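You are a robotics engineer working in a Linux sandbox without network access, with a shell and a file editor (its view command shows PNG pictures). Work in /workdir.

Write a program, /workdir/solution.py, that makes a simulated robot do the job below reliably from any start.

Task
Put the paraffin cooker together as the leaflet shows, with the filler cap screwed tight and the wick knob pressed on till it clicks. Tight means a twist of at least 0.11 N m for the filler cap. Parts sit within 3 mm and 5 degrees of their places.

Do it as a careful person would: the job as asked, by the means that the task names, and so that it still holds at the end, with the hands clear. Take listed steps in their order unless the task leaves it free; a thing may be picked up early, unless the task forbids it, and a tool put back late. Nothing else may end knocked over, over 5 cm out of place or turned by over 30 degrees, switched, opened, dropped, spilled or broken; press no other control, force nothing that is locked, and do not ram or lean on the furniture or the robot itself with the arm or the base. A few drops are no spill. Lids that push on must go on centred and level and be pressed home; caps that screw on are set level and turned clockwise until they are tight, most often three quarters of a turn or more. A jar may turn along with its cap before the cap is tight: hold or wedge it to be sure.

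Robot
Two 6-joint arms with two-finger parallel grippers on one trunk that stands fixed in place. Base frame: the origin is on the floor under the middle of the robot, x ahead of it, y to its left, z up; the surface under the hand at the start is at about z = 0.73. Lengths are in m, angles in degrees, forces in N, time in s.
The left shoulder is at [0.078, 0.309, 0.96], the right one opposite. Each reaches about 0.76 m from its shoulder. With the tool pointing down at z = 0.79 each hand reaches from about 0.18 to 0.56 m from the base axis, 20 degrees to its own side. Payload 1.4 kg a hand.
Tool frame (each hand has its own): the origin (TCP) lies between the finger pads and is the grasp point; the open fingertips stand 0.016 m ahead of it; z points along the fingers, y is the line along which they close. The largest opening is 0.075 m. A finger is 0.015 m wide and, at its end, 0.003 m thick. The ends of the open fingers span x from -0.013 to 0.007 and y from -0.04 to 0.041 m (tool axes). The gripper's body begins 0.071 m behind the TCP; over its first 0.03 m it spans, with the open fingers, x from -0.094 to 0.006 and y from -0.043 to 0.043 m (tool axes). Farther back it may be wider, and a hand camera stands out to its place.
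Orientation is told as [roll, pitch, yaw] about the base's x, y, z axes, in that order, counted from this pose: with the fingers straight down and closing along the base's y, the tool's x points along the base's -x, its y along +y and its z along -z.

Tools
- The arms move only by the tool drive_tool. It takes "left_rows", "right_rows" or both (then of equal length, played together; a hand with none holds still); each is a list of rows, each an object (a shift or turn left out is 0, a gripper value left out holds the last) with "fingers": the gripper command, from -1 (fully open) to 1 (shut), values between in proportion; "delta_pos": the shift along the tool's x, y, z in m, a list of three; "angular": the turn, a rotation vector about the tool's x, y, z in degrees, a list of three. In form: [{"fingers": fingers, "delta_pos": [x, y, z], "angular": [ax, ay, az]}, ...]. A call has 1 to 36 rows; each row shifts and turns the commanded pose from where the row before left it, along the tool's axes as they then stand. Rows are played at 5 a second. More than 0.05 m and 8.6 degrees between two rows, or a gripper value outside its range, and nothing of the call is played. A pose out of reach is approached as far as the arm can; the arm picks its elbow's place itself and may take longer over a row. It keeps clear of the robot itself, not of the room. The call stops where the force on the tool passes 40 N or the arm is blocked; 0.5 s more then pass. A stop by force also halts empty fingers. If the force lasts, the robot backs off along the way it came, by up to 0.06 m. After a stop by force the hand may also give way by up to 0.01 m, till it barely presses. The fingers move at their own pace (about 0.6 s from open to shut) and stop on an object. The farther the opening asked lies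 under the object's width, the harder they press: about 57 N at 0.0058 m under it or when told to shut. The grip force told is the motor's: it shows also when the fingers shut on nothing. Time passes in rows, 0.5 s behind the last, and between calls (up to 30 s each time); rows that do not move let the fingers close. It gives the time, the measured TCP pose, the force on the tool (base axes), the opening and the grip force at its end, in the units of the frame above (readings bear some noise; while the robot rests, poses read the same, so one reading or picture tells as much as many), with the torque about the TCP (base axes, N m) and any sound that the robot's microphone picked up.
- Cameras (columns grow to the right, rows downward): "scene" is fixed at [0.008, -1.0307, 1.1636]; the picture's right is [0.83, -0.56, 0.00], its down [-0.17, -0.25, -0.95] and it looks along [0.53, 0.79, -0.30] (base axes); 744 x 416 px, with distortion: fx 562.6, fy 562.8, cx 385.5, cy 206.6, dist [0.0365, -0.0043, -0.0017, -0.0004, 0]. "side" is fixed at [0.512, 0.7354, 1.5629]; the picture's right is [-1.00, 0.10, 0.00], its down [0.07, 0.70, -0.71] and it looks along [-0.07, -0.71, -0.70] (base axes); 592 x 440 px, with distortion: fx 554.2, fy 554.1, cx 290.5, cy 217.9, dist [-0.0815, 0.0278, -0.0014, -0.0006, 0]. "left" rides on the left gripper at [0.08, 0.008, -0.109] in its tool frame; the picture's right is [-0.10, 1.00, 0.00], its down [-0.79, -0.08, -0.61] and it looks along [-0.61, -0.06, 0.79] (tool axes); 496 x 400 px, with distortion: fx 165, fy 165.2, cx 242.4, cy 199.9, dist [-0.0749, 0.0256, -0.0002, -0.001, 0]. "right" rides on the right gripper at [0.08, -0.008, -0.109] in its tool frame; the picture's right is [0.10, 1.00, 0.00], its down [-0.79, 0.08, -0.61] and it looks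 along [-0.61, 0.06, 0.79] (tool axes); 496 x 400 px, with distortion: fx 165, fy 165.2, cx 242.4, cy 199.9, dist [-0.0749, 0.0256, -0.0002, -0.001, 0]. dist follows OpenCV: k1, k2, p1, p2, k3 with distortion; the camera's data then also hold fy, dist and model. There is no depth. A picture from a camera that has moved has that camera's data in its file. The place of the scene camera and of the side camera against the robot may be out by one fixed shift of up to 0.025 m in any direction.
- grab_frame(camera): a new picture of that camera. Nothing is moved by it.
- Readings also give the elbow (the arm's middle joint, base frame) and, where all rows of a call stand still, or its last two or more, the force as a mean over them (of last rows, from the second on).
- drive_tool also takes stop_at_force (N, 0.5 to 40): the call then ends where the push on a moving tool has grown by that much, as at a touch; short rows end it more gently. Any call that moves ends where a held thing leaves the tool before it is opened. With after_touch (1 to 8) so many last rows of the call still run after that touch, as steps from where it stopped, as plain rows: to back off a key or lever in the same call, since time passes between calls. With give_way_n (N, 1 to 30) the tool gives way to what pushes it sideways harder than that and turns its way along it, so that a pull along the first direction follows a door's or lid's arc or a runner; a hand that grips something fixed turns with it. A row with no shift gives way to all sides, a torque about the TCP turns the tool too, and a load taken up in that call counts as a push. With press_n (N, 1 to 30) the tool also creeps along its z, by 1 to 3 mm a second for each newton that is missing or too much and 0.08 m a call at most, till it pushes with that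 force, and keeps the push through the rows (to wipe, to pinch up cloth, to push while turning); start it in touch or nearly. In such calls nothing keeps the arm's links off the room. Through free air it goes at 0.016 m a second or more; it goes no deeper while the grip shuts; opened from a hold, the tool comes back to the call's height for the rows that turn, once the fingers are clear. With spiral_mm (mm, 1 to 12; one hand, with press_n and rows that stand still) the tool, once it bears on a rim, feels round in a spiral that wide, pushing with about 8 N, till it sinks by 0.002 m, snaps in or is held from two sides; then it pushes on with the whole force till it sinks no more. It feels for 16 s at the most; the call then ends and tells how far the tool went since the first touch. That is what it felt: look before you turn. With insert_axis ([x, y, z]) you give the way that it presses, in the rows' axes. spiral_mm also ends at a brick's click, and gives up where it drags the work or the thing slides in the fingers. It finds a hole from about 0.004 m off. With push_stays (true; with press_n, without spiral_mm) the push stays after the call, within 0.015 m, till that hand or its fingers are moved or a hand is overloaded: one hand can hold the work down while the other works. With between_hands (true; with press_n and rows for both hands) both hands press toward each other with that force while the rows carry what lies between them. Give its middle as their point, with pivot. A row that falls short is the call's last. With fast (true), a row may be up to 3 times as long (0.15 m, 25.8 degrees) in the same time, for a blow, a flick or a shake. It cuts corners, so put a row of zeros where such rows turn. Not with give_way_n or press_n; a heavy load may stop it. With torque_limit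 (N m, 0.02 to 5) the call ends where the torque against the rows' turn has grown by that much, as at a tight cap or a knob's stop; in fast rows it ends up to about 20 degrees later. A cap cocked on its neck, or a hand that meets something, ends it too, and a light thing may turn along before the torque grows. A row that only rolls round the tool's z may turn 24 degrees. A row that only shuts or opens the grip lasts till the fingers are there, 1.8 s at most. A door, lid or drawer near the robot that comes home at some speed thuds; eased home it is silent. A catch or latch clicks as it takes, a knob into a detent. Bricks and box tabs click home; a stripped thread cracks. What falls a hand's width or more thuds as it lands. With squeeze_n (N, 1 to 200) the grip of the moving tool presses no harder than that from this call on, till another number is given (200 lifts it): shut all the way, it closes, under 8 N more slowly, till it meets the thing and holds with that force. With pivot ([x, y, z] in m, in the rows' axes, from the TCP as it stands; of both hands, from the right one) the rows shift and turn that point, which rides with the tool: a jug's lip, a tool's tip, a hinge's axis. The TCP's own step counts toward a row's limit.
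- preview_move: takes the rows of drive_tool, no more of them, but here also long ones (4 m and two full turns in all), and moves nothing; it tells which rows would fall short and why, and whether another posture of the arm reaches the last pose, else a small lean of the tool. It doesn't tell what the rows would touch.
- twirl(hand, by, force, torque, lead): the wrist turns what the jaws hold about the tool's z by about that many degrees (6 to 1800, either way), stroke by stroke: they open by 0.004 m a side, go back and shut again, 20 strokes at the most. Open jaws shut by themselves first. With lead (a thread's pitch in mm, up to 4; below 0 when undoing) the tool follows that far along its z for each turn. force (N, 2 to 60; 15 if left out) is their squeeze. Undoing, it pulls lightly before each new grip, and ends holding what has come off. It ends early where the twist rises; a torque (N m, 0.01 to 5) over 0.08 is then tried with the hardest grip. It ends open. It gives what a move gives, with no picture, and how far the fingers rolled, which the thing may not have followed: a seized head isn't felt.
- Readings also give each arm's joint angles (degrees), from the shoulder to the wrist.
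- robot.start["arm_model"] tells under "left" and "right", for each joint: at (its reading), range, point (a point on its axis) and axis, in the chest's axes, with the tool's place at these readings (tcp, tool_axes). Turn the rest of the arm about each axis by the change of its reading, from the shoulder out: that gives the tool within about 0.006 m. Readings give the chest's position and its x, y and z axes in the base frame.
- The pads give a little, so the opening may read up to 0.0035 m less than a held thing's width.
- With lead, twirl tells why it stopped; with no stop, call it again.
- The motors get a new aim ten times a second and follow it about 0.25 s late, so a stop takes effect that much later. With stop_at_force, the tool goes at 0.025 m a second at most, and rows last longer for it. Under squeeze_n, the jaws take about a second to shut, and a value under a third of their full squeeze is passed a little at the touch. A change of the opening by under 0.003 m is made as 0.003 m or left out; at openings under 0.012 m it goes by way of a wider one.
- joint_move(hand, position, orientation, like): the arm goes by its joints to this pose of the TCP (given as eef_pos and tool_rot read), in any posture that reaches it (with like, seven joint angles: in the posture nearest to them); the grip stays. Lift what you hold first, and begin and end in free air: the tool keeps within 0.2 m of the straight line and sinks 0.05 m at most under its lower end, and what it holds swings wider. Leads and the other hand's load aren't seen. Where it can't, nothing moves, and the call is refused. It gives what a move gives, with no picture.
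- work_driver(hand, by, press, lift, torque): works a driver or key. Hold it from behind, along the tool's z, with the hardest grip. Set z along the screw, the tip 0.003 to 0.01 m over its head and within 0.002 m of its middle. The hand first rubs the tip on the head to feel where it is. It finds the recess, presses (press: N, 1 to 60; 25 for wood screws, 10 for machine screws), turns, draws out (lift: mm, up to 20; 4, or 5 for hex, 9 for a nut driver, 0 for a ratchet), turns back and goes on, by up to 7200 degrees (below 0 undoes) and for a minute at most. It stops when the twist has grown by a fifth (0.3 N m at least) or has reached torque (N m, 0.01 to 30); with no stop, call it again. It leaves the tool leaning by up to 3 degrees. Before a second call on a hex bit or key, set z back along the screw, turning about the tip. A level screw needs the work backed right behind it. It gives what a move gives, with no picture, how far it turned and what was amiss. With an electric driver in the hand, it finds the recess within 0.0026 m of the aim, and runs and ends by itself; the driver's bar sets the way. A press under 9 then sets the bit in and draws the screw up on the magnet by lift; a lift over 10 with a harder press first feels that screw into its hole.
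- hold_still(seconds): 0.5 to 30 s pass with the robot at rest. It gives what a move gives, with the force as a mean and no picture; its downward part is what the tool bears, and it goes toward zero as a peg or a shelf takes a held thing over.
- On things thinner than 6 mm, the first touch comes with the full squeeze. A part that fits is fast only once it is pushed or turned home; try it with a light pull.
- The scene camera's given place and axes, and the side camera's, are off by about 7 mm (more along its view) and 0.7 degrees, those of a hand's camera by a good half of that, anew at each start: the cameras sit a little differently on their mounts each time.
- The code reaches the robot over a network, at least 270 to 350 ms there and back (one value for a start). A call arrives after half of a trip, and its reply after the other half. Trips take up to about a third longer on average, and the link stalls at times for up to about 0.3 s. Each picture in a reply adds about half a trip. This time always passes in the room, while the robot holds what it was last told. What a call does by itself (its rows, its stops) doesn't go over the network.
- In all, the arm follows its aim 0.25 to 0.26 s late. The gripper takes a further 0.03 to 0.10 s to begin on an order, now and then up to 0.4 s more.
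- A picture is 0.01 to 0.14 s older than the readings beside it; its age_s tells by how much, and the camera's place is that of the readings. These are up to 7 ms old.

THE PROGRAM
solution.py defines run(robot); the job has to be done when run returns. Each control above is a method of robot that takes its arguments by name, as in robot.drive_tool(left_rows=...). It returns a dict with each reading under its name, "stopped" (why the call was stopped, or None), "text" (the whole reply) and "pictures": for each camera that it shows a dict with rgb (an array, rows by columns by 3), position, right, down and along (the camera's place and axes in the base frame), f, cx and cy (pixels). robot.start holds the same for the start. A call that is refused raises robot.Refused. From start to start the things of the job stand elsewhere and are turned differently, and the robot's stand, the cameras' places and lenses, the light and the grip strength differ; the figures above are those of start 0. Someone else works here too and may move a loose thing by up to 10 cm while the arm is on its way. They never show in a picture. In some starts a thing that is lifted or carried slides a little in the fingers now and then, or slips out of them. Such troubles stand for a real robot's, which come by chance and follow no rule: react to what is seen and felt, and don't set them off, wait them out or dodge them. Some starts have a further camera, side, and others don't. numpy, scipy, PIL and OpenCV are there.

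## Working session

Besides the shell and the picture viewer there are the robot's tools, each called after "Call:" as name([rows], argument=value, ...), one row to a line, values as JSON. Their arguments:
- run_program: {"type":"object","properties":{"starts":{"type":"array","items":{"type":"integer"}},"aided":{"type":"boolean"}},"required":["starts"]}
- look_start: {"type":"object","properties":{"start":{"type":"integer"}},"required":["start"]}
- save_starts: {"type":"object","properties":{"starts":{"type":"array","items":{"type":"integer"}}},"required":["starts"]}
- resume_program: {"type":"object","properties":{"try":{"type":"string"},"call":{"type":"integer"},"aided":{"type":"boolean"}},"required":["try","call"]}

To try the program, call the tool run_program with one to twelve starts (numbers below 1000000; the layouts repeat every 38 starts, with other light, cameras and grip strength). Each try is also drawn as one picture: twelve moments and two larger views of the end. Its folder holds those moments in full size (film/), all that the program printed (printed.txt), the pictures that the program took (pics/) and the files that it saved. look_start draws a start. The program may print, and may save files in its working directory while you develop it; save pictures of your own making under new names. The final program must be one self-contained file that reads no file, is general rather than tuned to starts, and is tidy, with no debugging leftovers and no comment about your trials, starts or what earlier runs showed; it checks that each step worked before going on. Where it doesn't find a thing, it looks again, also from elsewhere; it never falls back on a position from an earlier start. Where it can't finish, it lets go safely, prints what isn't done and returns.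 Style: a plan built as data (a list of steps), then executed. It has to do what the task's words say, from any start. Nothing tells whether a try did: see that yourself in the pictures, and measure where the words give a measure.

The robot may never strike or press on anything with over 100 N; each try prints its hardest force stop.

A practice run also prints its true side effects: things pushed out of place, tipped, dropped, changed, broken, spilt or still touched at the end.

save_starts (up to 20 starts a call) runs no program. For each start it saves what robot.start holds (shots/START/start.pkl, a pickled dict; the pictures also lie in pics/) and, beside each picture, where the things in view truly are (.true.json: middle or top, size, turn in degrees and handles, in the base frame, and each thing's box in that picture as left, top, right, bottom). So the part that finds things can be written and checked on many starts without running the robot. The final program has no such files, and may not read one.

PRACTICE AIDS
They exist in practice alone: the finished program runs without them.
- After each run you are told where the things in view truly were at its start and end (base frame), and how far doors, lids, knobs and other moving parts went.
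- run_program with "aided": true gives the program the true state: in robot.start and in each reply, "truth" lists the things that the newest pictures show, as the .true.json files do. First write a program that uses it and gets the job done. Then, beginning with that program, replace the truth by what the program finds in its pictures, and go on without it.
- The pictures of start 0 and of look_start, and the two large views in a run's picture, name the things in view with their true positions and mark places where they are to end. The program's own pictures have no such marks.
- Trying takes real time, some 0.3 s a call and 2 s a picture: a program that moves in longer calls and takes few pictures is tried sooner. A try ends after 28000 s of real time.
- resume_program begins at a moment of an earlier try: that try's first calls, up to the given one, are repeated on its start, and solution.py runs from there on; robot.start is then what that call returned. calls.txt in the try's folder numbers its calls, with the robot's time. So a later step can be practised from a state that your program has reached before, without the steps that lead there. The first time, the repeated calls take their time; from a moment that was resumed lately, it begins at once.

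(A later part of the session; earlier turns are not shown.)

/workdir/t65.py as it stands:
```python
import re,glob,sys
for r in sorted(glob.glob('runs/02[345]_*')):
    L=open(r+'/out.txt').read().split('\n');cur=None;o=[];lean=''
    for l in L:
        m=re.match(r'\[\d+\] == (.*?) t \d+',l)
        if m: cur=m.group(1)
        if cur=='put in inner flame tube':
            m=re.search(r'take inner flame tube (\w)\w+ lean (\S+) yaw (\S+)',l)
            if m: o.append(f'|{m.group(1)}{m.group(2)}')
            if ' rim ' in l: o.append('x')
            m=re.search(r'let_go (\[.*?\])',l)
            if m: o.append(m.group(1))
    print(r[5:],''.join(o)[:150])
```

```bash
cd /workdir && cat src/work.py
```

```text
# --------------------------------------------------------------------------- handling parts

LEANS = np.array([0, 10, 20, 28, 35, 42, 48, 54, 62, 70]) * DEG
BACK_LEANS = np.array([-10, -20, -28]) * DEG
TIPPING_LEANS = np.arange(-84, 87, 5) * DEG
ROLLS = np.outer([15, 30, 60, 90], [-1, 1]).ravel() * DEG
YAWS = np.arange(24) * 15 * DEG
HOVER, SHORT_OF, BESIDE = 0.012, 0.006, 0.009
NEAR_EDGE = 0.28
# Where a part is tried round its seat: mm along and across the hand's heading. Pressed on a rim,
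# a part slides away from the wrist, so it is rather aimed short.
PROBES = [(-1, 0), (-2.5, 0), (0.3, 0), (-1, -1), (-1, 1), (-4, 0), (1.5, 0), (-2.5, -1.5), (-2.5, 1.5)]
# The way into a snug seat: the foot's height over the mouth and its place along the push (mm), and the tilt (degrees).
HOOK = [(9, -8, 12), (1, -8, 12), (0.5, 6, 12), (-2, 6, 8), (-5, 4, 3), (-8, 1, 0)]


class Seat:
    """A place for a part on the thing `base`, or on the table; in mm.

    The part's foot clears everything at `over`, meets the seat's rim at `mouth` and ends at `floor`.
    It may have any of the headings `turns`. The `fit` is 'loose' if the seat does not guide the part
    to its middle, 'plain' if it does, and 'snug' if it takes the part only just.
    """

    def __init__(self, base, at, over=0, mouth=0, floor=0, turns=YAWS, fit='plain'):
        self.base, self.at, self.turns, self.fit = base, np.array([*at, 0]) * MM, turns, fit
        self.guides = fit != 'loose' and base is not None
        self.over, self.mouth, self.floor = over * MM, mouth * MM, floor * MM
        self.rise = self.over + HOVER - self.floor

    def frame(self, height):
        return (on_table(0, 0) if self.base is None else self.base.world) @ frame(self.at + height * UP)

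    def height(self, hand):
        """How high the foot of the part in a hand is."""
        return apply(inverse(self.frame(0)), hand.foot[:3, 3])[2]

    def offset(self, hand):
        """How far the foot of the part in a hand is off the middle."""
        return (hand.foot[:3, 3] - self.frame(0)[:3, 3]) * [1, 1, 0]

    def has(self, hand):
        """Whether the part in a hand is deep enough to be let go."""
        return self.height(hand) < max(self.floor + 0.0035, self.mouth - 0.01)


class Way:
    """Which hand takes an upright part, and how. It is let go in the frame `landing` and stays in `rest`."""

    landing = rest = np.eye(4)

    def __init__(self, hand, grip, lean, yaw, cost=0.0):
        self.hand, self.grip, self.lean, self.yaw, self.cost = hand, grip, lean, yaw, cost

    def tool(self, part):
        return self.grip.tool(part.place, self.yaw + (heading(part.world) if part.kind.keyed else 0), self.lean)

    def clearing(self, kind, T):
        """The shift that takes the open fingers off a part that has the frame T."""
        return (kind.height - self.grip.tip + HOVER) * UP


class Tipping(Way):
    """How a hand takes a fallen part that has the frame T, to set it down with the frame `landing`.

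    `taking` is the tool's frame for that; the hold is made shallower where the fingertips would meet the table.
    """

    def __init__(self, hand, grip, lean, T, taking, landing, rest):
        super().__init__(hand, grip, lean, 0)
        self.landing, self.rest, self.held = landing, rest, inverse(taking) @ T
        for part in (T, on_table(0, 0) @ landing):
            tool = part @ inverse(self.held)
            low = apply(tool, FINGERTIP)[:, 2].min() - abs(tool[2, 1]) * (grip.opening / 2 + 0.003)
            self.held = inverse(shifted(tool, max(TABLE + 0.0025 - low, 0) * UP)) @ part

    def tool(self, part):
        return part.world @ inverse(self.held)

    def clearing(self, kind, T):
        if self.grip.offset.any():
            return T[:3, 2] * np.sign(self.grip.tip - kind.middle[2]) * 0.035
        tips = apply(T @ inverse(self.held), FINGERTIP)
        return (apply(T, kind.balls[:, :3])[:, 2].max() - tips[:, 2].min() + HOVER) * UP


def fingertips_on(point, yaw, lean):
    """The tool's frame that sets the shut fingers' lowest edge on a point."""
    R = attitude(yaw, lean)
    corners = FINGERTIP @ R.T
    over = corners[:, 2] - corners[:, 2].min()
    lowest = np.average(corners - over[:, None] * UP, 0, np.exp(-over / 0.003))
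    return frame(point - lowest, R)


def hooking(seat, aim, push):
    """The tool's frames that hook a part into its seat, pushing in a level direction."""
    poses = []
    for height, along, tilt in np.multiply(HOOK, [MM, MM, DEG]):
        foot = seat.frame(seat.mouth + height)[:3, 3]
        tilting = frame(foot + along * push, rot_of(tilt * np.cross(UP, push))) @ frame(-foot)
        poses.append(tilting @ aim(seat.mouth + height))
    return poses


def footprint(part):
    """The point of the table under a part's middle, how far the part reaches from there, and at what height."""
    kind = part.kind
    if np.sin(tilt_of(part.world)) > 0.5:
        return np.r_[apply(part.world, kind.middle)[:2], TABLE], max(kind.radius, kind.height / 2), 1.3 * kind.radius
    return np.r_[part.place[:2], TABLE], kind.radius, 2 * kind.bulk[0, 5]


def raking(part, toward, ahead, R, held):
    """The tool's frame, with axes R, that puts the end of a held leg at the back of a part and on by `ahead`."""
    (middle, radius, height), axis = footprint(part), R @ held[:3, 2]
    touch = middle + (ahead - radius - LEG.radius) * toward + height * UP
    return frame(touch - axis * (height - 0.006) / axis[2] - R @ held[:3, 3], R)


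class Handling(Scene):
    """Taking parts and setting them down."""

    def __init__(self, robot, parts):
        super().__init__(robot, parts)
        self.setbacks = collections.Counter()

    # ----- choosing

    def ways(self, part, seat, start=None):
        """The ways of taking a part, from `start` if that is given, to a seat; the easiest first."""
        kind, found = part.kind, []
        for hand in self.hands:
            room = self.room(hand, part, parked=True)
            for grip in kind.grips:
                yaws, load = YAWS[::6] if grip.square else YAWS, hand.bare(grip.opening)
                for lean in LEANS if seat.base else (*BACK_LEANS, *LEANS):
                    def strains(T, rise):
                        turn = heading(T) if kind.keyed else 0
                        return np.array([hand.strain(room, rising(grip.tool(T[:3, 3], turn + yaw, lean), rise), load)
                                         for yaw in yaws])

                    total = strains(part.world if start is None else start, kind.height - grip.tip + HOVER)
                    if np.isfinite(total).any():
                        setting = strains(seat.frame(seat.floor), seat.rise)
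                        total += np.resize(setting.reshape(-1, len(yaws) // 4 if kind.keyed else 1).min(0), len(yaws))
                        setback = (0, 1.5, np.inf)[self.setbacks[part, hand, lean]]
                        cost = total.min() + 1.5 * (lean - 0.15) ** 2 + setback
                        found.append(Way(hand, grip, lean, yaws[total.argmin()], cost))
        return sorted((way for way in found if np.isfinite(way.cost)), key=lambda way: way.cost)

    def free_seats(self, part, near, lying=False):
        """Where a part can stand for a while; open places near a point come first."""
        holes = [Seat(self.rack, at, *IN_RACK) for at in RACK_HOLES if part.kind is LEG and not lying]
        holes.sort(key=lambda hole: np.linalg.norm(hole.frame(0)[:3, 3] - near))
        room, places = Room(self.placed(part)), []
        for x, y in np.mgrid[WORKTOP[0]:WORKTOP[1]:0.03, WORKTOP[2]:WORKTOP[3]:0.03].reshape(2, -1).T:
            gap = self.room_round(room, part, (x, y, TABLE)) if (self.table @ (x, y, 1)).max() < 0 else 0
            if gap > 0.025:
                places.append((np.hypot(x - near[0], y - near[1]) - 1.5 * min(gap, 0.08), x, y))
        return ([hole for hole in holes if not self.is_taken(hole, part)]
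                + [Seat(None, (x / MM, y / MM)) for _, x, y in sorted(places)])

    def is_taken(self, seat, but=None):
        return any(leg is not but and leg.parent is seat.base and np.linalg.norm((leg.pose[:3, 3] - seat.at)[:2]) < 0.01
                   for leg in self.legs)

    @staticmethod
    def room_round(room, part, foot):
        """How far a part standing here keeps from everything else."""
        outline = np.array(ring(part.kind.radius, 0.012, 0, 16) + ring(0.6 * part.kind.radius, 0.012, 0))
        return room.clearance(outline + np.r_[foot, 0], table=False)

    # ----- taking

    def take(self, part, way):
        hand, grip = way.hand, way.grip
        self.setbacks[part, hand, way.lean] += 1
        self.park(self.other(hand))
        hand.jaws(grip.opening)
        self.go(hand, shifted(way.tool(part), way.clearing(part.kind, part.world)))
        self.look(hand, part)
        hand.glide(shifted(way.tool(part), way.clearing(part.kind, part.world)))
        if not hand.lower(way.tool(part)):
            raise Trouble(f'the fingers met something on the way down to the {part.name}')
        self.look(hand, part)
        hand.glide(way.tool(part))
        hand.jaws(0.0)
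        if not grip.holds(hand.opening):
            hand.jaws(grip.opening)
            self.tracker.loosen(part, NUDGED)
            if sum(self.setbacks.values()) > 1:
                self.doubt(part)
            raise Trouble(f'the fingers missed the {part.name}')
        perched = not part.lies and part.place[2] > TABLE + 0.004
        part.perches = [part.place] if perched else []
        self.tracker.reparent(part, hand)
        hand.held, hand.way, part.fell = part, way, part.lies
        self.setbacks.clear()
        self.doubted.clear()
        self.centre_in_hand(hand, spread_of(0.4, 0.3, 0.7, 0.7))
        hand.glide(shifted(hand.tool, (HOVER + 0.025 * perched) * UP), step=0.005)

    def centre_in_hand(self, hand, spread):
        """The held part may have shifted, but the fingers keep it in their middle."""
        part = hand.held
        back = inverse(part.pose)
        pinch, across = apply(back, PINCH), back[:3, 1]
        self.tracker.loosen(part, spread, pinch)
        self.tracker.loosen_along(part, across * 0.002)
        axis = pinch[2] * UP
        row = np.zeros(len(self.tracker.cov))
        row[part.slots] = np.r_[across, np.cross(axis, across)]
        self.tracker.constrain(row, -apply(part.pose, axis)[1] - hand.way.grip.offset[1], 0.0005)

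    # ----- setting down

    def aim_at(self, hand, seat):
        """A function that gives the tool's frame for each height of the held part over a seat."""
        def aim(turn):
            return lambda height: turned(seat.frame(height), turn) @ hand.way.landing @ inverse(hand.held.pose)

        room, load = self.room(hand, parked=True), hand.bare(hand.way.grip.release)
        aims = [aim(turn) for turn in seat.turns[::6 if hand.held.kind.keyed and seat.base else 1]]
        strains = [hand.strain(room, rising(aim(seat.floor), seat.rise), load, 0) for aim in aims]
        if not np.isfinite(min(strains)):
            raise NoWay(f'the {hand.name} hand cannot bring the {hand.held.name} there')
        return aims[np.argmin(strains)]

    def set_down(self, hand, seat):
        part, base, aim = hand.held, [seat.base] if seat.base else [], self.aim_at(hand, seat)
        part.perches += [seat.frame(height)[:3, 3] for height in (seat.floor, seat.mouth) if base]
        self.park(self.other(hand))
        self.go(hand, aim(seat.over + HOVER))
        self.tracker.loosen(part, spread_of(0.3, 0.3, 0.4, 0.2))
        self.look(hand, *base, part)
        if part.kind is TOP and base:
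            self.hover(hand, seat)
            self.find_sockets(hand)
        aim = self.hover(hand, seat)
        hand.heard = ''
        for enter, aside in self.entries(hand, seat, aim):
            hand.lower(aim(seat.mouth + 0.005))
            self.look(hand, *base)
            if enter(hand, seat, aim, aside):
                return self.let_go(hand, seat)
            if base:
                self.caught_on_rim(hand, seat)
            # Lifting from the command unbends the wrist, which would wedge the part in its seat.
            rise = max(seat.mouth + 0.016 - seat.height(hand), 0.004) + hand.lag[2]
            hand.glide(shifted(hand.actual(hand.command), rise * UP), step=0.005)
            self.look(hand, *base, part)
        hand.glide(aim(seat.over + HOVER), step=0.005)
        raise Trouble(f'the {part.name} does not go into its place')

    def hover(self, hand, seat):
        """Holds the part level over its seat; gives the aim for it."""
        aim = self.aim_at(hand, seat)
        if span(hand.tool, aim(seat.over + HOVER))[1] > 10 * DEG:
            self.go(hand, aim(seat.over + HOVER))
        hand.glide(aim(seat.over + HOVER))
        return aim

    def entries(self, hand, seat, aim):
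        """The moves by which the held part is to be tried in its seat, each with its direction or offset."""
        axes, room, load = rot_z(heading(hand.tool)), self.room(hand), hand.bare(hand.opening)
        hooks = [(self.hook, push) for push in (-axes[:, 0], axes[:, 0])
                 if seat.fit == 'snug' and np.isfinite(hand.strain(room, hooking(seat, aim, push), load, 1))]
        feeds = [(self.feed, axes @ np.r_[off, 0] * MM) for off in (PROBES if seat.guides else PROBES[:1] * 3)]
        return hooks + feeds[:1] + hooks + feeds[1:]

    @staticmethod
    def hook(hand, seat, aim, push):
        """Dips one edge of the tilted part into its seat, draws it against the wall, which centres it, and rights it.

        Tells whether it went in.
        """
        start, *poses = hooking(seat, aim, push)
        hand.glide(start, step=0.006)
        for count, pose in enumerate(poses):
            if not hand.slide(hand.reading_for(pose), 0.003) or hand.lag[2] > (0.005 if count > 2 else 0.008):
                return False
        if seat.height(hand) < seat.mouth - 0.004 and np.linalg.norm(seat.offset(hand)) < BESIDE:
            hand.touch_down(shifted(aim(seat.floor - 0.005), np.clip(seat.offset(hand), -0.003, 0.003)), 0.007)
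        return seat.has(hand)

    @staticmethod
    def feed(hand, seat, aim, off):
        """Lowers the part, taking out what the joints' friction adds sideways; tells whether it went into its seat."""
        trim = off
        stops = seat.mouth + np.r_[4, 3, 2, 1] * MM if seat.guides else seat.floor + np.r_[15, 9, 5, 4, 3] * MM
        for height in stops if seat.base else ():
            hand.slide(hand.reading_for(shifted(aim(height), trim)), 0.002)
            trim = trim + np.clip(0.7 * (off - seat.offset(hand)), -0.0008, 0.0008)
        if not seat.guides:
            hand.touch_down(shifted(aim(seat.floor + (0.001 if seat.base else -0.005)), trim))
            return seat.has(hand)
        give = min(0.0035 / hand.tool[2, 2] ** 2, 0.007)
        unhindered = hand.touch_down(shifted(aim(seat.mouth - 0.0035 - give), trim), give)
        if np.linalg.norm(seat.offset(hand)) > BESIDE:
< truncated lines 301-338 >
...ring + aside, lean * DEG)
            T = frame(part.place - far * rot_z(bearing)[:, 0] + 0.008 * UP - R @ other.eye[:3, 3], R)
            cost = other.strain(room, [T], other.load, 8) + 8 * far + 0.5 * abs(aside) + span(other.tool, T)[0]
            views += [(cost, T)] if np.isfinite(cost) else []
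        looks = 0
        for _, T in sorted(views, key=lambda view: view[0]):
            try:
                self.go(other, T)
            except NoWay:
                continue
            shot, looks = self.look(other, self.tank), looks + 1
            if self.find_heading(part, TOP_SOCKETS, [shot], 90) > 0.2:
                part.kind = TOP_ASIDE
                good = self.follow(shot, part).good
                part.kind = TOP
                if good:
                    return self.park(other)
            if looks == 4:
                break
        raise Trouble("the top's sockets are not to be seen")

    # ----- fallen parts

    def tippings(self, part, T, rest, rolls=(0,)):
        """The ways of taking a fallen part with the frame T so as to leave it tilted by `rest`; the easiest first.

        The fingers close across its axis: on a level line, or on one rolled about the axis.
        """
        kind, falls, tilt, found = part.kind, part.kind.falls, tilt_of(T), []
        tipped = rest < tilt - 30 * DEG
        bearings = YAWS[::2] if np.sin(tilt) < 0.2 else [np.arctan2(T[1, 2], T[0, 2])]
        frames = [frame(T[:3, 3], rot_z(bearing) @ rot_y(tilt)) for bearing in bearings]
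        if falls.reversible:
            frames.append(kind.reversed(frames[0]))
        rooms = {hand: self.room(hand, part, parked=True, extra=[(T, kind)]) for hand in self.hands}
        for grip, sense, lean, spare, roll in itertools.product(
                falls.grips, (1, -1), TIPPING_LEANS, {0, falls.spare * tipped * (rest < 2)}, rolls):
            last_lean = lean + sense * (tilt - rest - spare)
            if max(abs(lean) * np.cos(roll), abs(last_lean) * tipped * (0.7 if kind is LEG else 1)) > 57 * DEG:
                continue
            R = rot_y(-tilt) @ attitude(np.pi * (sense < 0), lean)
            hold = frame(grip.tip * UP + R @ (grip.offset - PINCH), R)
            for lying, (hand, room) in itertools.product(frames, rooms.items()):
                rolled = turned(lying, roll)
                landing = kind.resting(rest + spare) @ inverse(rolled if tipped else lying) @ T
                way = Tipping(hand, grip, lean, T, rolled @ hold, landing, kind.resting(rest))
                tool = T @ inverse(way.held)
                if not roll or span(tool, rolled @ hold)[0] < 0.007:
                    poses = tool, shifted(tool, way.clearing(kind, T))
                    way.cost = (hand.strain(room, poses, hand.bare(grip.opening), 1)
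                                + (lean - 0.1) ** 2 + (last_lean - 0.1) ** 2 + 0.4 * bool(spare) + abs(roll)
                                + 0.2 * falls.grips.index(grip) + 1.5 * self.setbacks[part, hand, lean])
                    found.append(way)
        return sorted((way for way in found if np.isfinite(way.cost)), key=lambda way: way.cost)

    def tipping_seats(self, part, rest, goal):
        """Where a fallen part may be left tilted by `rest`."""
        seats = self.free_seats(part, part.place * [0, 0.8, 1] + [0.45, 0, 0], rest > 0)
        if part.kind is LEG and not rest:
            return [seat for seat in seats if seat.base is self.rack] + [goal]
        return seats[:60:3]

    def landings(self, part, way, seats):
        """The strain, seat and heading for each place at which a part that is held this way can be left."""
        hand, setting = way.hand, way.landing @ inverse(way.held)
        room, bare = self.room(hand, part, parked=True), hand.bare(way.grip.release)
        laden = hand.laden(way.grip.release, part.kind, way.held)
        for seat, turn in itertools.product(seats, YAWS[::2]):
            poses = rising(turned(seat.frame(seat.floor), turn) @ setting, seat.rise)
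            strain = hand.strain(room, poses, bare if seat.base else laden, 3)
            if np.isfinite(strain):
                yield strain, seat, turn

    def tipping_plan(self, part, rest, rolls, goal):
        """A way to take a fallen part and a seat to leave it on, tilted by `rest`, from where it can go on; or None."""
        seats, plans = self.tipping_seats(part, rest, goal), []
        for way in self.tippings(part, part.world, rest, rolls)[:40]:
            plans += [(way.cost + strain + (seat is not goal), way, seat, turn)
                      for strain, seat, turn in self.landings(part, way, seats)]
            if len({plan[1] for plan in plans}) == 4:
                break
        onward = {less: self.tipping_seats(part, less, goal)[:5] for less in part.kind.falls.lesser(rest)}
        tried = set()
        for _, way, seat, turn in sorted(plans, key=lambda plan: plan[0]):
            if not rest:
                return way, seat
            if (seat, turn) not in tried and len(tried) < 120:
                tried.add((seat, turn))
                T = turned(seat.frame(0), turn) @ way.rest
                if any(any(self.landings(part, after, onward[less])) for less in onward
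                       for after in self.tippings(part, T, less)[:8] if after.cost < 5):
                    return way, Seat(None, seat.at[:2] / MM, turns=[turn])
        return None

    def righting_move(self, part, goal):
        """A way and a seat that turn a fallen part toward upright, or else lay it where there is room for that."""
        tilt = min(part.kind.falls.tilts, key=lambda tilt: abs(tilt - tilt_of(part.world)))
        plans = []
        for rolls, rest in itertools.product(([0], ROLLS), (*part.kind.falls.lesser(tilt), tilt)):
            plans += filter(None, [self.tipping_plan(part, rest, rolls, goal)])
            if plans and plans[-1][0].cost < 5:
                break
        return min(plans, key=lambda plan: plan[0].cost, default=None)

    # ----- going by stages

    def fetch(self, part, seat):
        """Takes a part so that it can be brought to its seat; if need be it is first freed, stood up or moved."""
        for _ in range(7):
            move = self.righting_move(part, seat) if part.lies else self.upright_move(part, seat)
            if move is None:
                self.dislodge(part, seat)
            else:
                way, stage = move
                self.take(part, way)
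                if stage is seat:
                    return
                self.set_down(way.hand, stage)
            if part.fell and part.parent is None and not self.inspect(part):
                raise Moved(f'the {part.name} did not stay where it was left')
        raise Trouble(f'no hand can bring the {part.name} to its place')

    def upright_move(self, part, seat):
        """A way to take a part to its seat, or else to a place from which that can be done; or None."""
        for way in self.ways(part, seat)[:1]:
            return way, seat
        middle = (part.place + seat.frame(0)[:3, 3]) / 2
        for stage in self.free_seats(part, middle * [0.8, 1, 1])[:12]:
            first = self.ways(part, stage)
            if first and self.ways(part, seat, stage.frame(stage.floor)):
                return first[0], stage
        return None

    def dislodge(self, part, seat):
        """Moves a part that no hand can take where it is."""
        means = [(self.rake_plan, self.rake), (self.shove_plan, self.shove)]
        for planner, move in [*means[::-1], (self.swivel_plan, self.shove)] if part.lies else means:
            plan = planner(part, seat)
            if plan is not None:
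                return move(part, *plan)
        self.doubt(part)
        raise Trouble(f'the {part.name} is out of reach')

    def free_shifts(self, part, bearing):
        """Ever longer moves of a part in one direction, as far as the table is free."""
        things, balls = Room(self.placed(part)), part.balls
        least = min(things.clearance(balls, table=False) - 0.002, 0.008)
        for shift in np.outer(np.arange(0.02, 0.17, 0.02), rot_z(bearing)[:, 0]):
            if part.place[0] + shift[0] < NEAR_EDGE or things.clearance(balls + np.r_[shift, 0], table=False) < least:
                break
            yield shift

    def shifts(self, part, seat, bearings):
        """Straight, free moves that bring a part to where a hand could take it; the best first."""
        found = []
        for bearing in bearings:
            for shift in self.free_shifts(part, bearing):
                goal = shifted(part.world, shift)
                ways = self.tippings(part, goal, tilt_of(goal)) if part.lies else self.ways(part, seat, goal)
                if ways:
                    found.append((ways[0].cost + 20 * np.linalg.norm(shift), shift))
                    if ways[0].cost < (2.5 if part.lies else 4.5):
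                        break
        return [shift for _, shift in sorted(found, key=lambda entry: entry[0])]

    def shove_plan(self, part, seat):
        """A shift for a part, a hand to push it and the tool's frame for that, just short of the part; or None.

        A lying part is pushed along its axis if that can be done, since it would roll on otherwise.
        """
        for turns in (YAWS[::12], YAWS[::2]) if part.lies else (YAWS[::2],):
            shifts = self.shifts(part, seat, heading(part.world) + turns)
            for aside, shift in itertools.product((0, 0.007, -0.007), shifts):
                cost, hand, start = min(self.pushes(part, shift, aside), key=lambda push: push[0])
                if np.isfinite(cost):
                    return shift, hand, start
        return None

    def swivel_plan(self, part, _):
        """Like `shove_plan`, for a push along one side of a lying part, which turns it by about a radian."""
        middle, plans = apply(part.world, part.kind.middle), []
        for bearing, side in itertools.product(heading(part.world) + YAWS[::12], (1, -1)):
            for shift in list(self.free_shifts(part, bearing))[1:4][-1:]:
                turned_to = frame(middle + shift / 2, rot_z(-side * 0.9)) @ frame(-middle) @ part.world
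                in_vain = not self.tippings(part, turned_to, tilt_of(turned_to))
                plans += [(cost + 20 * in_vain, shift, hand, start) for cost, hand, start
                          in self.pushes(part, shift, 0.8 * side * part.kind.radius) if np.isfinite(cost)]
        return min(plans, key=lambda plan: plan[0])[1:] if plans else None

    def pushes(self, part, shift, aside):
        """The cost, hand and first tool frame for each way to push a part, `aside` of its middle."""
        itself = Room([(part.world, part.kind)])
        point = footprint(part)[0] + aside * np.cross(UP, unit(shift)) + 0.005 * UP
        for hand in self.hands:
            room, load = self.room(hand, part, parked=True), hand.bare(0)
            for yaw, lean in itertools.product(np.arctan2(shift[1], shift[0]) + YAWS[::3], LEANS[::2]):
                for back in np.arange(0.01, 0.1, 0.003):
                    start = shifted(fingertips_on(point, yaw, lean), -back * unit(shift))
                    if itself.clearance(np.c_[apply(start, load[:, :3]), load[:, 3]], table=False) > SHORT_OF:
                        break
                poses = [shifted(start, by) for by in ((part.crest + HOVER) * UP, 0, shift / 2, 1.2 * shift)]
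                yield hand.strain(room, poses, load, 1) + 200 * back + lean, hand, start

    def shove(self, part, shift, hand, start):
        """Pushes a part over the table with shut fingers."""
        start, height = inverse(part.world) @ start, (part.crest + HOVER) * UP
        self.park(self.other(hand))
        hand.jaws(0.0)
        self.go(hand, shifted(part.world @ start, height))
        self.look(hand)
        if not hand.lower(part.world @ start):
            raise Trouble(f'the fingers met something beside the {part.name}')
        hand.slide(hand.reading_for(shifted(part.world @ start, shift + SHORT_OF * unit(shift))), 0.004)
        self.tracker.put(part, None, shifted(part.world, shift), ON_TABLE)
        part.fell = True
        hand.glide(shifted(part.world @ start, height), step=0.006)

    def rake_plan(self, part, seat):
        """A goal for the part, a leg with its hole, the way to take that and the attitude for raking; or None."""
        holes = {leg: Seat(self.rack, leg.pose[:2, 3] / MM, *IN_RACK) for leg in self.legs if leg.parent is self.rack}
        takes = [(leg, way) for leg in holes for way in self.ways(leg, holes[leg]) if way.lean > 25 * DEG]
        for shift in self.shifts(part, seat, np.arange(105, 256, 15) * DEG)[:10]:
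            goal, plans = part.place + shift, []
            for leg, way in takes:
                hand, held = way.hand, inverse(way.grip.tool(np.zeros(3), 0, way.lean))
                room, load = self.room(hand, part, leg, parked=True), hand.laden(way.grip.width, LEG, held)
                outward = np.arctan2(*(part.place - hand.base)[1::-1])
                for aside, slant in itertools.product(np.arange(-40, 41, 10) * DEG, np.array([10, 20, 30]) * DEG):
                    R = attitude(outward + aside, way.lean + slant)
                    poses = [raking(part, unit(shift), ahead, R, held)
                             for ahead in np.linspace(-0.012, np.linalg.norm(shift), 4)]
                    cost = hand.strain(room, [*poses, *rising(poses[0], part.crest + HOVER)], load, 3)
                    if np.isfinite(cost) and hand.sees(poses[0], part.place):
                        plans.append((cost + way.cost + 2 * slant, goal, leg, holes[leg], way, R))
            if plans:
                return min(plans, key=lambda plan: plan[0])[1:]
        return None

    def rake(self, part, goal, leg, hole, way, R):
        """Draws a part within reach, stroke by stroke, with a leg that then goes back into the rack."""
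        hand, height = way.hand, (part.crest + HOVER) * UP

        def behind(gap):
            return raking(part, unit((goal - part.place) * [1, 1, 0]), -gap, R, leg.pose)

        self.take(leg, way)
        self.go(hand, shifted(behind(0.012), height))
        self.look(hand, leg)
        if not hand.lower(behind(0.012)):
            raise Trouble(f'the leg met something on the way down to the {part.name}')
        for _ in range(8):
            self.look(hand, part, leg)
            left = (goal - part.place) * [1, 1, 0]
            stroke = min(np.linalg.norm(left), 0.03)
            if stroke < 0.012:
                break
            hand.glide(behind(0.005), step=0.005)
            hand.slide(hand.reading_for(behind(-stroke)), 0.004)
            hand.slide(hand.reading_for(behind(0.005 - stroke)), 0.004)
            self.tracker.put(part, None, shifted(part.world, stroke * unit(left)), ON_TABLE)
        hand.glide(shifted(hand.tool, height), step=0.006)
        self.set_down(hand, hole)
```

```bash
cd /workdir && sed -i "s/runs\/02\[345\]_\*/runs\/'+sys.argv[1]+'_*/" t65.py && python3 t65.py 028; sed -n 296,342p src/work.py; ./brief.sh 028_start1022 | tail -25; ./brief.sh 028_start1019 | tail -22
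```

```text
028_start1002 |r48[-0.3  0.5 71.2]
028_start1006 |r0[ 0.9 -1.1 71.1]
028_start1019 |r42[ 1.1  0.9 71.5]
028_start1022 |l35[-1.  -0.1 71.3]
028_start1025 |r0[ 0.  -1.5 71.2]
028_start1030 |r10[ 1.4 -0.4 71.2]
028_start1033 |r48[ 1.2 -0.1 71.8]
028_start1034 |r20[ 1.8  0.2 72. ]
            hand.touch_down(shifted(aim(seat.floor + (0.001 if seat.base else -0.005)), trim))
            return seat.has(hand)
        give = min(0.0035 / hand.tool[2, 2] ** 2, 0.007)
        unhindered = hand.touch_down(shifted(aim(seat.mouth - 0.0035 - give), trim), give)
        if np.linalg.norm(seat.offset(hand)) > BESIDE:
            return False
        if unhindered:
            trim = trim + np.clip(seat.offset(hand) - off, -0.003, 0.003)
            hand.touch_down(shifted(aim(seat.floor - 0.005), trim), 0.007)
        return seat.has(hand)

    def caught_on_rim(self, hand, seat):
        """A part that meets its seat's rim too soon is lower, and so farther from the camera, than was thought."""
        part, gap = hand.held, seat.mouth - seat.height(hand)
        self.centre_in_hand(hand, spread_of(0.5, 0.5, 1, 0.5))
        self.tracker.loosen_along(part, unit(apply(inverse(part.pose), hand.eye[:3, 3])) * 0.003)
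        if -0.005 < gap < -0.001:
            height = (self.tracker.sensitivity(part) - self.tracker.sensitivity(seat.base))[2]
            self.tracker.constrain(height, gap, 0.0005)
        self.tracker.loosen(seat.base, spread_of(0.5, 0, 0, 0.3))

    def let_go(self, hand, seat):
        part, way, foot = hand.held, hand.way, hand.foot
        clearing = way.clearing(part.kind, part.world) + 0.003 * UP
        if seat.base is not None:
            self.tracker.loosen(seat.base, spread_of(0.7, 0, 0, 0.5))
        hand.slide(hand.reading)
        hand.jaws(way.grip.release)
        hand.held = None
        if seat.base is None:
            self.tracker.put(part, None, on_table(*foot[:2, 3], heading(foot)) @ way.rest, ON_TABLE)
        else:
            pose = frame(seat.at + seat.floor * UP, rot_z(heading(inverse(seat.base.world) @ foot)))
            self.tracker.put(part, seat.base, pose, spread_of(0.5, 0.7, 0.5, 1))
        hand.glide(shifted(hand.tool, clearing), step=0.006)

    def find_sockets(self, hand):
        """The other hand looks under the held top to see how its sockets stand."""
        part, other = hand.held, self.other(hand)
        other.jaws(WIDEST)
        room, views = self.room(other), []
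        for far, bearing, aside, lean in itertools.product((0.21, 0.25, 0.3), YAWS, (-0.6, 0, 0.6), (62, 72)):
            R = attitude(bearing + aside, lean * DEG)
            T = frame(part.place - far * rot_z(bearing)[:, 0] + 0.008 * UP - R @ other.eye[:3, 3], R)
            cost = other.strain(room, [T], other.load, 8) + 8 * far + 0.5 * abs(aside) + span(other.tool, T)[0]
            views += [(cost, T)] if np.isfinite(cost) else []
        looks = 0
[30] == put in carrier
[30] take carrier right lean 28 yaw 60 cost 5.4
[62] TRUE carrier [1 -0] 50 tilt 0 yaw 118.0 tank[0,1,0]/-0
[62] == put in inner tube
[62] take inner tube left lean 35 yaw 330 cost 1.9
[91] TRUE inner tube [-0 -1] 72 tilt 0 yaw -109.0 tank[0,1,0]/0
[91] == put in jacket
[91] take jacket right lean 20 yaw 345 cost 1.7
[103] DROP jacket 50 [490 -33 83] t66 h-25
[106] !! dropped on purpose
[106] LOOK FOR jacket
[122] inspect jacket True 0.36/0 0.60/90 [439 -24 50] t90 h7 true [438 -24 50] t90
[122] tip swivel None [439 -24 50] t90 h7
[122] !! the jacket is out of reach
[122] LOOK FOR jacket
[136] inspect jacket True 0.34/0 0.62/90 [439 -23 50] t90 h7 true [438 -24 50] t90
[136] tip swivel None [439 -23 50] t90 h7
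[136] !! the jacket is out of reach
[136] LOOK FOR jacket
[150] inspect jacket True 0.36/0 0.59/90 [439 -24 50] t90 h7 true [438 -24 50] t90
[150] tip swivel None [439 -24 50] t90 h7
[150] FAILED jacket the jacket is out of reach
[30] == put in carrier
[30] take carrier right lean 35 yaw 60 cost 5.3
[61] TRUE carrier [1 0] 50 tilt 0 yaw 31.0 tank[1,2,0]/0
[61] == put in inner tube
[61] take inner tube right lean 42 yaw 15 cost 2.0
[91] TRUE inner tube [1 0] 72 tilt 0 yaw 1.0 tank[1,1,0]/0
[91] == put in jacket
[91] take jacket right lean 54 yaw 345 cost 2.7
[104] DROP jacket 272 [643 -571 96] t60 h57
[107] !! dropped on purpose
[107] LOOK FOR jacket
[120] inspect jacket True 0.65/0 0.46/90 [712 -573 47] t0 h-3 true [710 -572 47] t0
[120] take jacket right lean 62 yaw 315 cost 3.6
[126] !! the fingers met something on the way down to the jacket
[130] take jacket right lean 70 yaw 345 cost 3.8
[137] !! the fingers met something on the way down to the jacket
[141] take jacket right lean 62 yaw 315 cost 5.1
[147] FAILED jacket the fingers met something on the way down to the jacket
```

```bash
cd /workdir && ./sec.sh 028_start1019 120 137 260; cat src/motion.py
```

```text
[120] inspect burner jacket True 0.65/0 0.46/90 [712. -573. 47.] t0 h-3 true [710. -572. 47.] t0
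[120] found [0.7 -0.6 0.7] jacke[1,-1,0]
[120] take burner jacket right lean 62 yaw 315 cost 3.6
[123] look 123 right jacke:289/0.69/1.2 jacke~:289/0.69/1.2
[126] lower False z 88.8 lag [2.3 -0.9 3.2] F [-2. 0.4 2.2] Mz -0.03 open 15.2
[126] PRINT put in burner jacket: the fingers met something on the way down to the burner jacket; trying again
[130] take burner jacket right lean 70 yaw 345 cost 3.8
[133] look 133 right jacke:117/0.66/1.1 jacke~:117/0.66/0.7
[137] lower False z 89.8 lag [3.1 -1.3 5.8] F [-1.6 0.5 3.8] Mz 0.04 open 15.3
[137] PRINT put in burner jacket: the fingers met something on the way down to the burner jacket; trying again
# --------------------------------------------------------------------------- moving

class Trouble(Exception):
    """A step did not go as it should."""


class NoWay(Trouble):
    """A hand cannot get to a place, and has not moved."""


class Room:
    """What is in a hand's way: shapes with their frames, and balls that fill the other arm."""

    def __init__(self, placed, other=None):
        back = np.array([inverse(T) for T, kind in placed for _ in kind.bulk])
        bulk = np.concatenate([kind.bulk for _, kind in placed])
        self.turn, self.shift = back[:, :3, :3], (back[:, :3, 3] - bulk[:, :3])[..., None]
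        self.half, self.ring = bulk[:, 3:6, None], bulk[:, 6:]
        self.other = other

    def clearance(self, balls, table=True):
        P = self.turn @ balls[:, :3].T + self.shift
        P[:, 0] = np.where(self.ring >= 0, np.hypot(P[:, 0], P[:, 1]) - self.ring, P[:, 0])
        d = np.abs(P) - self.half
        gaps = np.sqrt((np.maximum(d, 0) ** 2).sum(1)) + np.minimum(d.max(1), 0)
        gaps = gaps.min(0)
        if table:
            gaps = np.minimum(gaps, balls[:, 2] - TABLE + 0.006 * (balls[:, 3] < 0.005))
        if self.other is not None:
            gaps = np.minimum(gaps, (cdist(balls[:, :3], self.other[:, :3]) - self.other[:, 3]).min(1) - 0.03)
        return (gaps - balls[:, 3]).min()

    def admits(self, kind, T):
        """Whether a shape with the frame T has its core outside all that is there."""
        return self.clearance(np.c_[apply(T, kind.core), np.zeros(len(kind.core))]) > 0


OWN_STAND = Room([(frame(TABLE * UP), ROBOT_STAND)])


def between(A, B, t):
    return frame(A[:3, 3] + t * (B[:3, 3] - A[:3, 3]), A[:3, :3] @ rot_of(t * vector_of(A[:3, :3].T @ B[:3, :3])))


def span(A, B):
    """The shift and the turn from one frame to another."""
    step = twist(inverse(A) @ B)
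    return np.linalg.norm(step[:3]), np.linalg.norm(step[3:])


def rising(T, by):
    return T, shifted(T, by * UP)


def eased(count):
    t = np.arange(1, count + 1) / count
    return t * t * (3 - 2 * t)


class Hand(Arm):
    """An arm that can be moved. `command` is the pose that its motors are believed to aim at."""

    def __init__(self, robot, name):
        super().__init__(name)
        self.robot, self.heard = robot, ''
        self.held = self.way = None
        self.note(robot.start)
        self.command, self.trust = self.reading, 1
        self.first_shot = Shot(self, robot.start['pictures'][name])

    def note(self, reply):
        roll, pitch, yaw = np.array(reply[self.name + '_tool_rot']) * DEG
        self.reading = frame(reply[self.name + '_eef_pos'], rot_z(yaw) @ rot_y(pitch) @ rot_x(roll) @ DOWN)
        self.opening = reply[self.name + '_opening']
        self.force = np.array(reply.get(self.name + '_mean force', reply[self.name + '_ft_force']))
        self.moment = np.array(reply[self.name + '_moment'])

    def shoot(self):
        return Shot(self, self.robot.grab_frame(camera=self.name)['pictures'][self.name])

    @property
    def lag(self):
        """How far the tool is held back from its command; about 2 N push it back by 1 mm."""
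        return self.reading[:3, 3] - self.command[:3, 3]

    def bare(self, opening):
        return hand_balls(opening, self.side)

    def laden(self, opening, kind, pose):
        return np.r_[self.bare(opening), np.c_[apply(pose, kind.balls[:, :3]), kind.balls[:, 3]]]

    @property
    def load(self):
        """Balls that fill the hand and what it holds, in the tool frame."""
        if self.held is None:
            return self.bare(self.opening)
        return self.laden(self.opening, self.held.kind, self.held.pose)

    @property
    def foot(self):
        """The frame under the held part that is to go onto a seat."""
        return self.held.world @ inverse(self.way.landing)

    def sees(self, T, point):
        """Whether a point is in the picture with the tool at T."""
        X, picture = apply(inverse(T @ self.eye), point), self.first_shot.picture
        return X[2] > 0 and picture.inside(picture.project(X), 12)

    @property
    def joints(self):
        return self.solve(self.command)[0]

    @property
    def rest_joints(self):
        """A posture out of the other arm's way."""
        return self.solve(frame(self.base + (0.2, 0.17 * self.side, 0.04), attitude(0.5 * self.side, 20 * DEG)))[0]

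    def play(self, poses, opening=None, **options):
        """Commands the poses one by one; tells whether it got through them all."""
        for first in range(0, len(poses), 36):
            chain = [self.command, *poses[first:first + 36]]
            steps = [twist(inverse(a) @ b) for a, b in zip(chain, chain[1:])]
            rows = [{'delta_pos': s[:3].tolist(), 'angular': (s[3:] / DEG).tolist()} for s in steps]
            if opening is not None:
                rows[0]['fingers'] = float(np.clip(1 - 2 * opening / WIDEST, -1, 1))
            reply = self.robot.drive_tool(**{self.name + '_rows': rows}, **options)
            self.note(reply)
            self.heard += reply['text']
            self.command = chain[-1]
            cut_short = bool(reply['stopped']) or 'out of reach' in reply['text']
            if cut_short:
                self.command, self.trust = self.reading, 0
            if self.held is not None and opening is None and not self.way.grip.holds(self.opening):
                part, self.held = self.held, None
                part.lose(fell=True)
                raise Trouble(f'the {part.name} slipped out of the fingers')
            if cut_short:
                return False
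        return True

    def rest(self):
        """In free air the tool stands at its command, so the belief about that is corrected."""
        if np.linalg.norm(self.lag) > 0.003:
            self.trust = 0
        self.command = between(self.command, self.reading, 1 / (self.trust + 1))
        self.trust = min(self.trust + 1, 5)

    def jaws(self, opening, **options):
        self.play([self.command] * 4, opening, **options)

    def slide(self, goal, step=0.012, **options):
        """Takes the command along a straight line."""
        shift, turn = span(self.command, goal)
        count = int(1.5 * max(shift / step, turn / (5 * DEG))) + 1
        return self.play([between(self.command, goal, t) for t in eased(count)], **options)

    def glide(self, T, step=0.012, **options):
        """Takes the tool along a straight line through free air, till it is truly at T."""
        goal = self.reading_for(T)
        done = self.slide(goal, step, **options)
        if done:
            self.rest()
            if span(self.reading, goal)[0] > 0.0025:
                done = self.slide(goal, step, **options)
        return done

    def lower(self, T):
        """Glides down to T with care; a stop that only the joints' friction caused is gone past."""
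        for _ in range(3):
            before = self.reading[2, 3]
            if self.glide(T, stop_at_force=12):
                return self.lag[2] < 0.0025
            if self.reading[2, 3] > before - 0.001:
                break
        return False

    def touch_down(self, T, give=0.0035):
        """Goes toward T in short steps till something holds the tool back by `give`; tells whether it got there.

        The wrist is too soft for a stop by force, which would bend it far aside.
        """
        start, goal = self.command, self.reading_for(T)
        count = int(span(start, goal)[0] / 0.0035) + 1
        return all(self.slide(between(start, goal, t), 0.003) and self.lag[2] < give
                   for t in np.arange(1, count + 1) / count)

    def press(self, forces, done):
        """Bears straight down on what the shut fingers touch, with one force after the other till `done()`.

        The wrist is far softer than the arm, so each joint is aimed off by just what that force bends it.
        """
        start, q = self.reading, self.solve(self.reading)[0]
        tips = np.array([apply(self.chain(q + self.errors[:6] + step)[0], (0, 0, 0.016))
                         for step in np.r_[np.zeros((1, 6)), 1e-5 * np.eye(6)]])
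        bend = -(tips[1:, 2] - tips[0, 2]) / 1e-5 / STIFFNESS
        for force in forces:
            went = self.slide(shifted(self.chain(q + force * bend)[0], -force / 7000 * UP), 0.004)
            if done() or not went or np.linalg.norm((self.reading - start)[:2, 3]) > 0.007:
                break
        self.slide(start, 0.008)

    def sweep(self, postures):
        """Goes through these joint readings, halting at each."""
        poses, q = [], self.joints
        for goal in postures:
            count = 2
            while True:
                leg = [self.chain(q + t * (goal - q))[0] for t in np.r_[0, eased(count)]]
                worst = max(max(shift / 0.04, turn / (8 * DEG)) for shift, turn in map(span, leg, leg[1:]))
                if worst < 1:
                    break
                count = int(count * worst) + 1
            poses, q = poses + leg[1:] + leg[-1:], goal
        done = self.play(poses[:-1])
        if done:
            self.rest()
        return done

    def raised(self, T, height):
        """A posture with the tool lifted to this height; it leans or draws back if it has to."""
        p, R = T[:3, 3], T[:3, :3]
        outward = unit((p - self.base) * [1, 1, 0])
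        for back, lean in ((0, 0), (0, 10), (0.03, 0), (0.03, 10), (0.03, 20), (0.07, 20), (0.12, 30)):
            q, room = self.posture(frame(np.r_[p[:2], max(height, p[2])] - back * outward,
                                         rot_of(np.cross(outward, UP) * lean * DEG) @ R))
            if room > 1 * DEG:
                return q
        return None

    def gap(self, room, q, load):
        """The clearance in a posture. The robot also keeps off its stand by where it reads itself to be."""
        gap, read = room.clearance(self.balls(q, load)), self.chain(q)[0]
        if read[0, 3] < 0.35:
            gap = min(gap, OWN_STAND.clearance(np.c_[apply(read, load[:, :3]), load[:, 3]], table=False) - 0.003)
        return gap

    def leeway(self, room, route, load):
        """By how much a route keeps clearer of the room than it has to."""
        ends = [self.balls(q, load) for q in (route[0], route[-1])]
        allowed = [min(self.gap(room, q, load) - 0.003, 0.02) for q in (route[0], route[-1])]
        least = np.inf
        for a, b in zip(route, route[1:]):
            count = int(np.abs(self.balls(a, load) - self.balls(b, load)).max() / 0.012) + 2
            for t in np.arange(1, count + 1) / count:
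                q = a + t * (b - a)
                balls = self.balls(q, load)
                need = min(0.025, *(gap + 0.2 * np.abs(balls - end).max() for gap, end in zip(allowed, ends)))
                least = min(least, self.gap(room, q, load) - need)
                if least < -0.012:
                    return least
        return least

    def route(self, room, start, goal, load):
        """The postures of a low way between two postures that keeps clear of the room."""
        A, B = (self.footing(self.errors) @ self.chain(q + self.errors[:6])[0] for q in (start, goal))
        home = self.posture(frame(self.base + (0.3, 0, 0.09), attitude(0, 40 * DEG)))[0]
        routes = [[]]
        for height in np.arange(min(A[2, 3], B[2, 3]) + 0.03, 1.13, 0.03):
            up, down = self.raised(A, height), self.raised(B, height)
            if up is not None and down is not None:
                routes.append([up] * bool(height > A[2, 3]) + [down] * bool(height > B[2, 3]))
        routes += [[*way[:1], home, *way[-1:]] for way in routes[::-2]]
        best, most = None, -0.012
        for way in routes:
            leeway = self.leeway(room, [start, *way, goal], load)
            if leeway > most:
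                best, most = [*way, goal], leeway
            if leeway >= 0:
                break
        if best is None:
            raise NoWay(f'the {self.name} hand finds no clear way')
        return best

    def travel(self, room, goal):
        """Goes round what is in the room to these joint readings."""
        if not self.sweep(self.route(room, self.joints, goal, self.load)):
            if span(self.reading, self.chain(goal)[0])[0] > 0.008:
                raise Trouble(f'the {self.name} hand was stopped on its way')

    def joints_for(self, T):
        q, reach = self.solve(self.reading_for(T))
        if reach < -2 * DEG:
            raise NoWay(f'the {self.name} hand does not reach that far')
        return q

    def strain(self, room, poses, load, margin=2.0):
        """How awkward these poses are; infinite if they lack `margin` in degrees to a limit or mm to the room."""
        postures = []
        for T in poses:
            postures.append(self.posture(T))
            if postures[-1][1] < margin * DEG:
                return np.inf
        reach = min(r for _, r in postures) / DEG
        gap = min(self.gap(room, q, load) for q, _ in postures) / MM
        if gap < margin:
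            return np.inf
        q = postures[0][0]
        return 8 / max(reach, 0.5) + 10 / np.clip(gap, 0.5, 25) + 0.3 * q[4] ** 2 + 0.15 * q[5] ** 2
```

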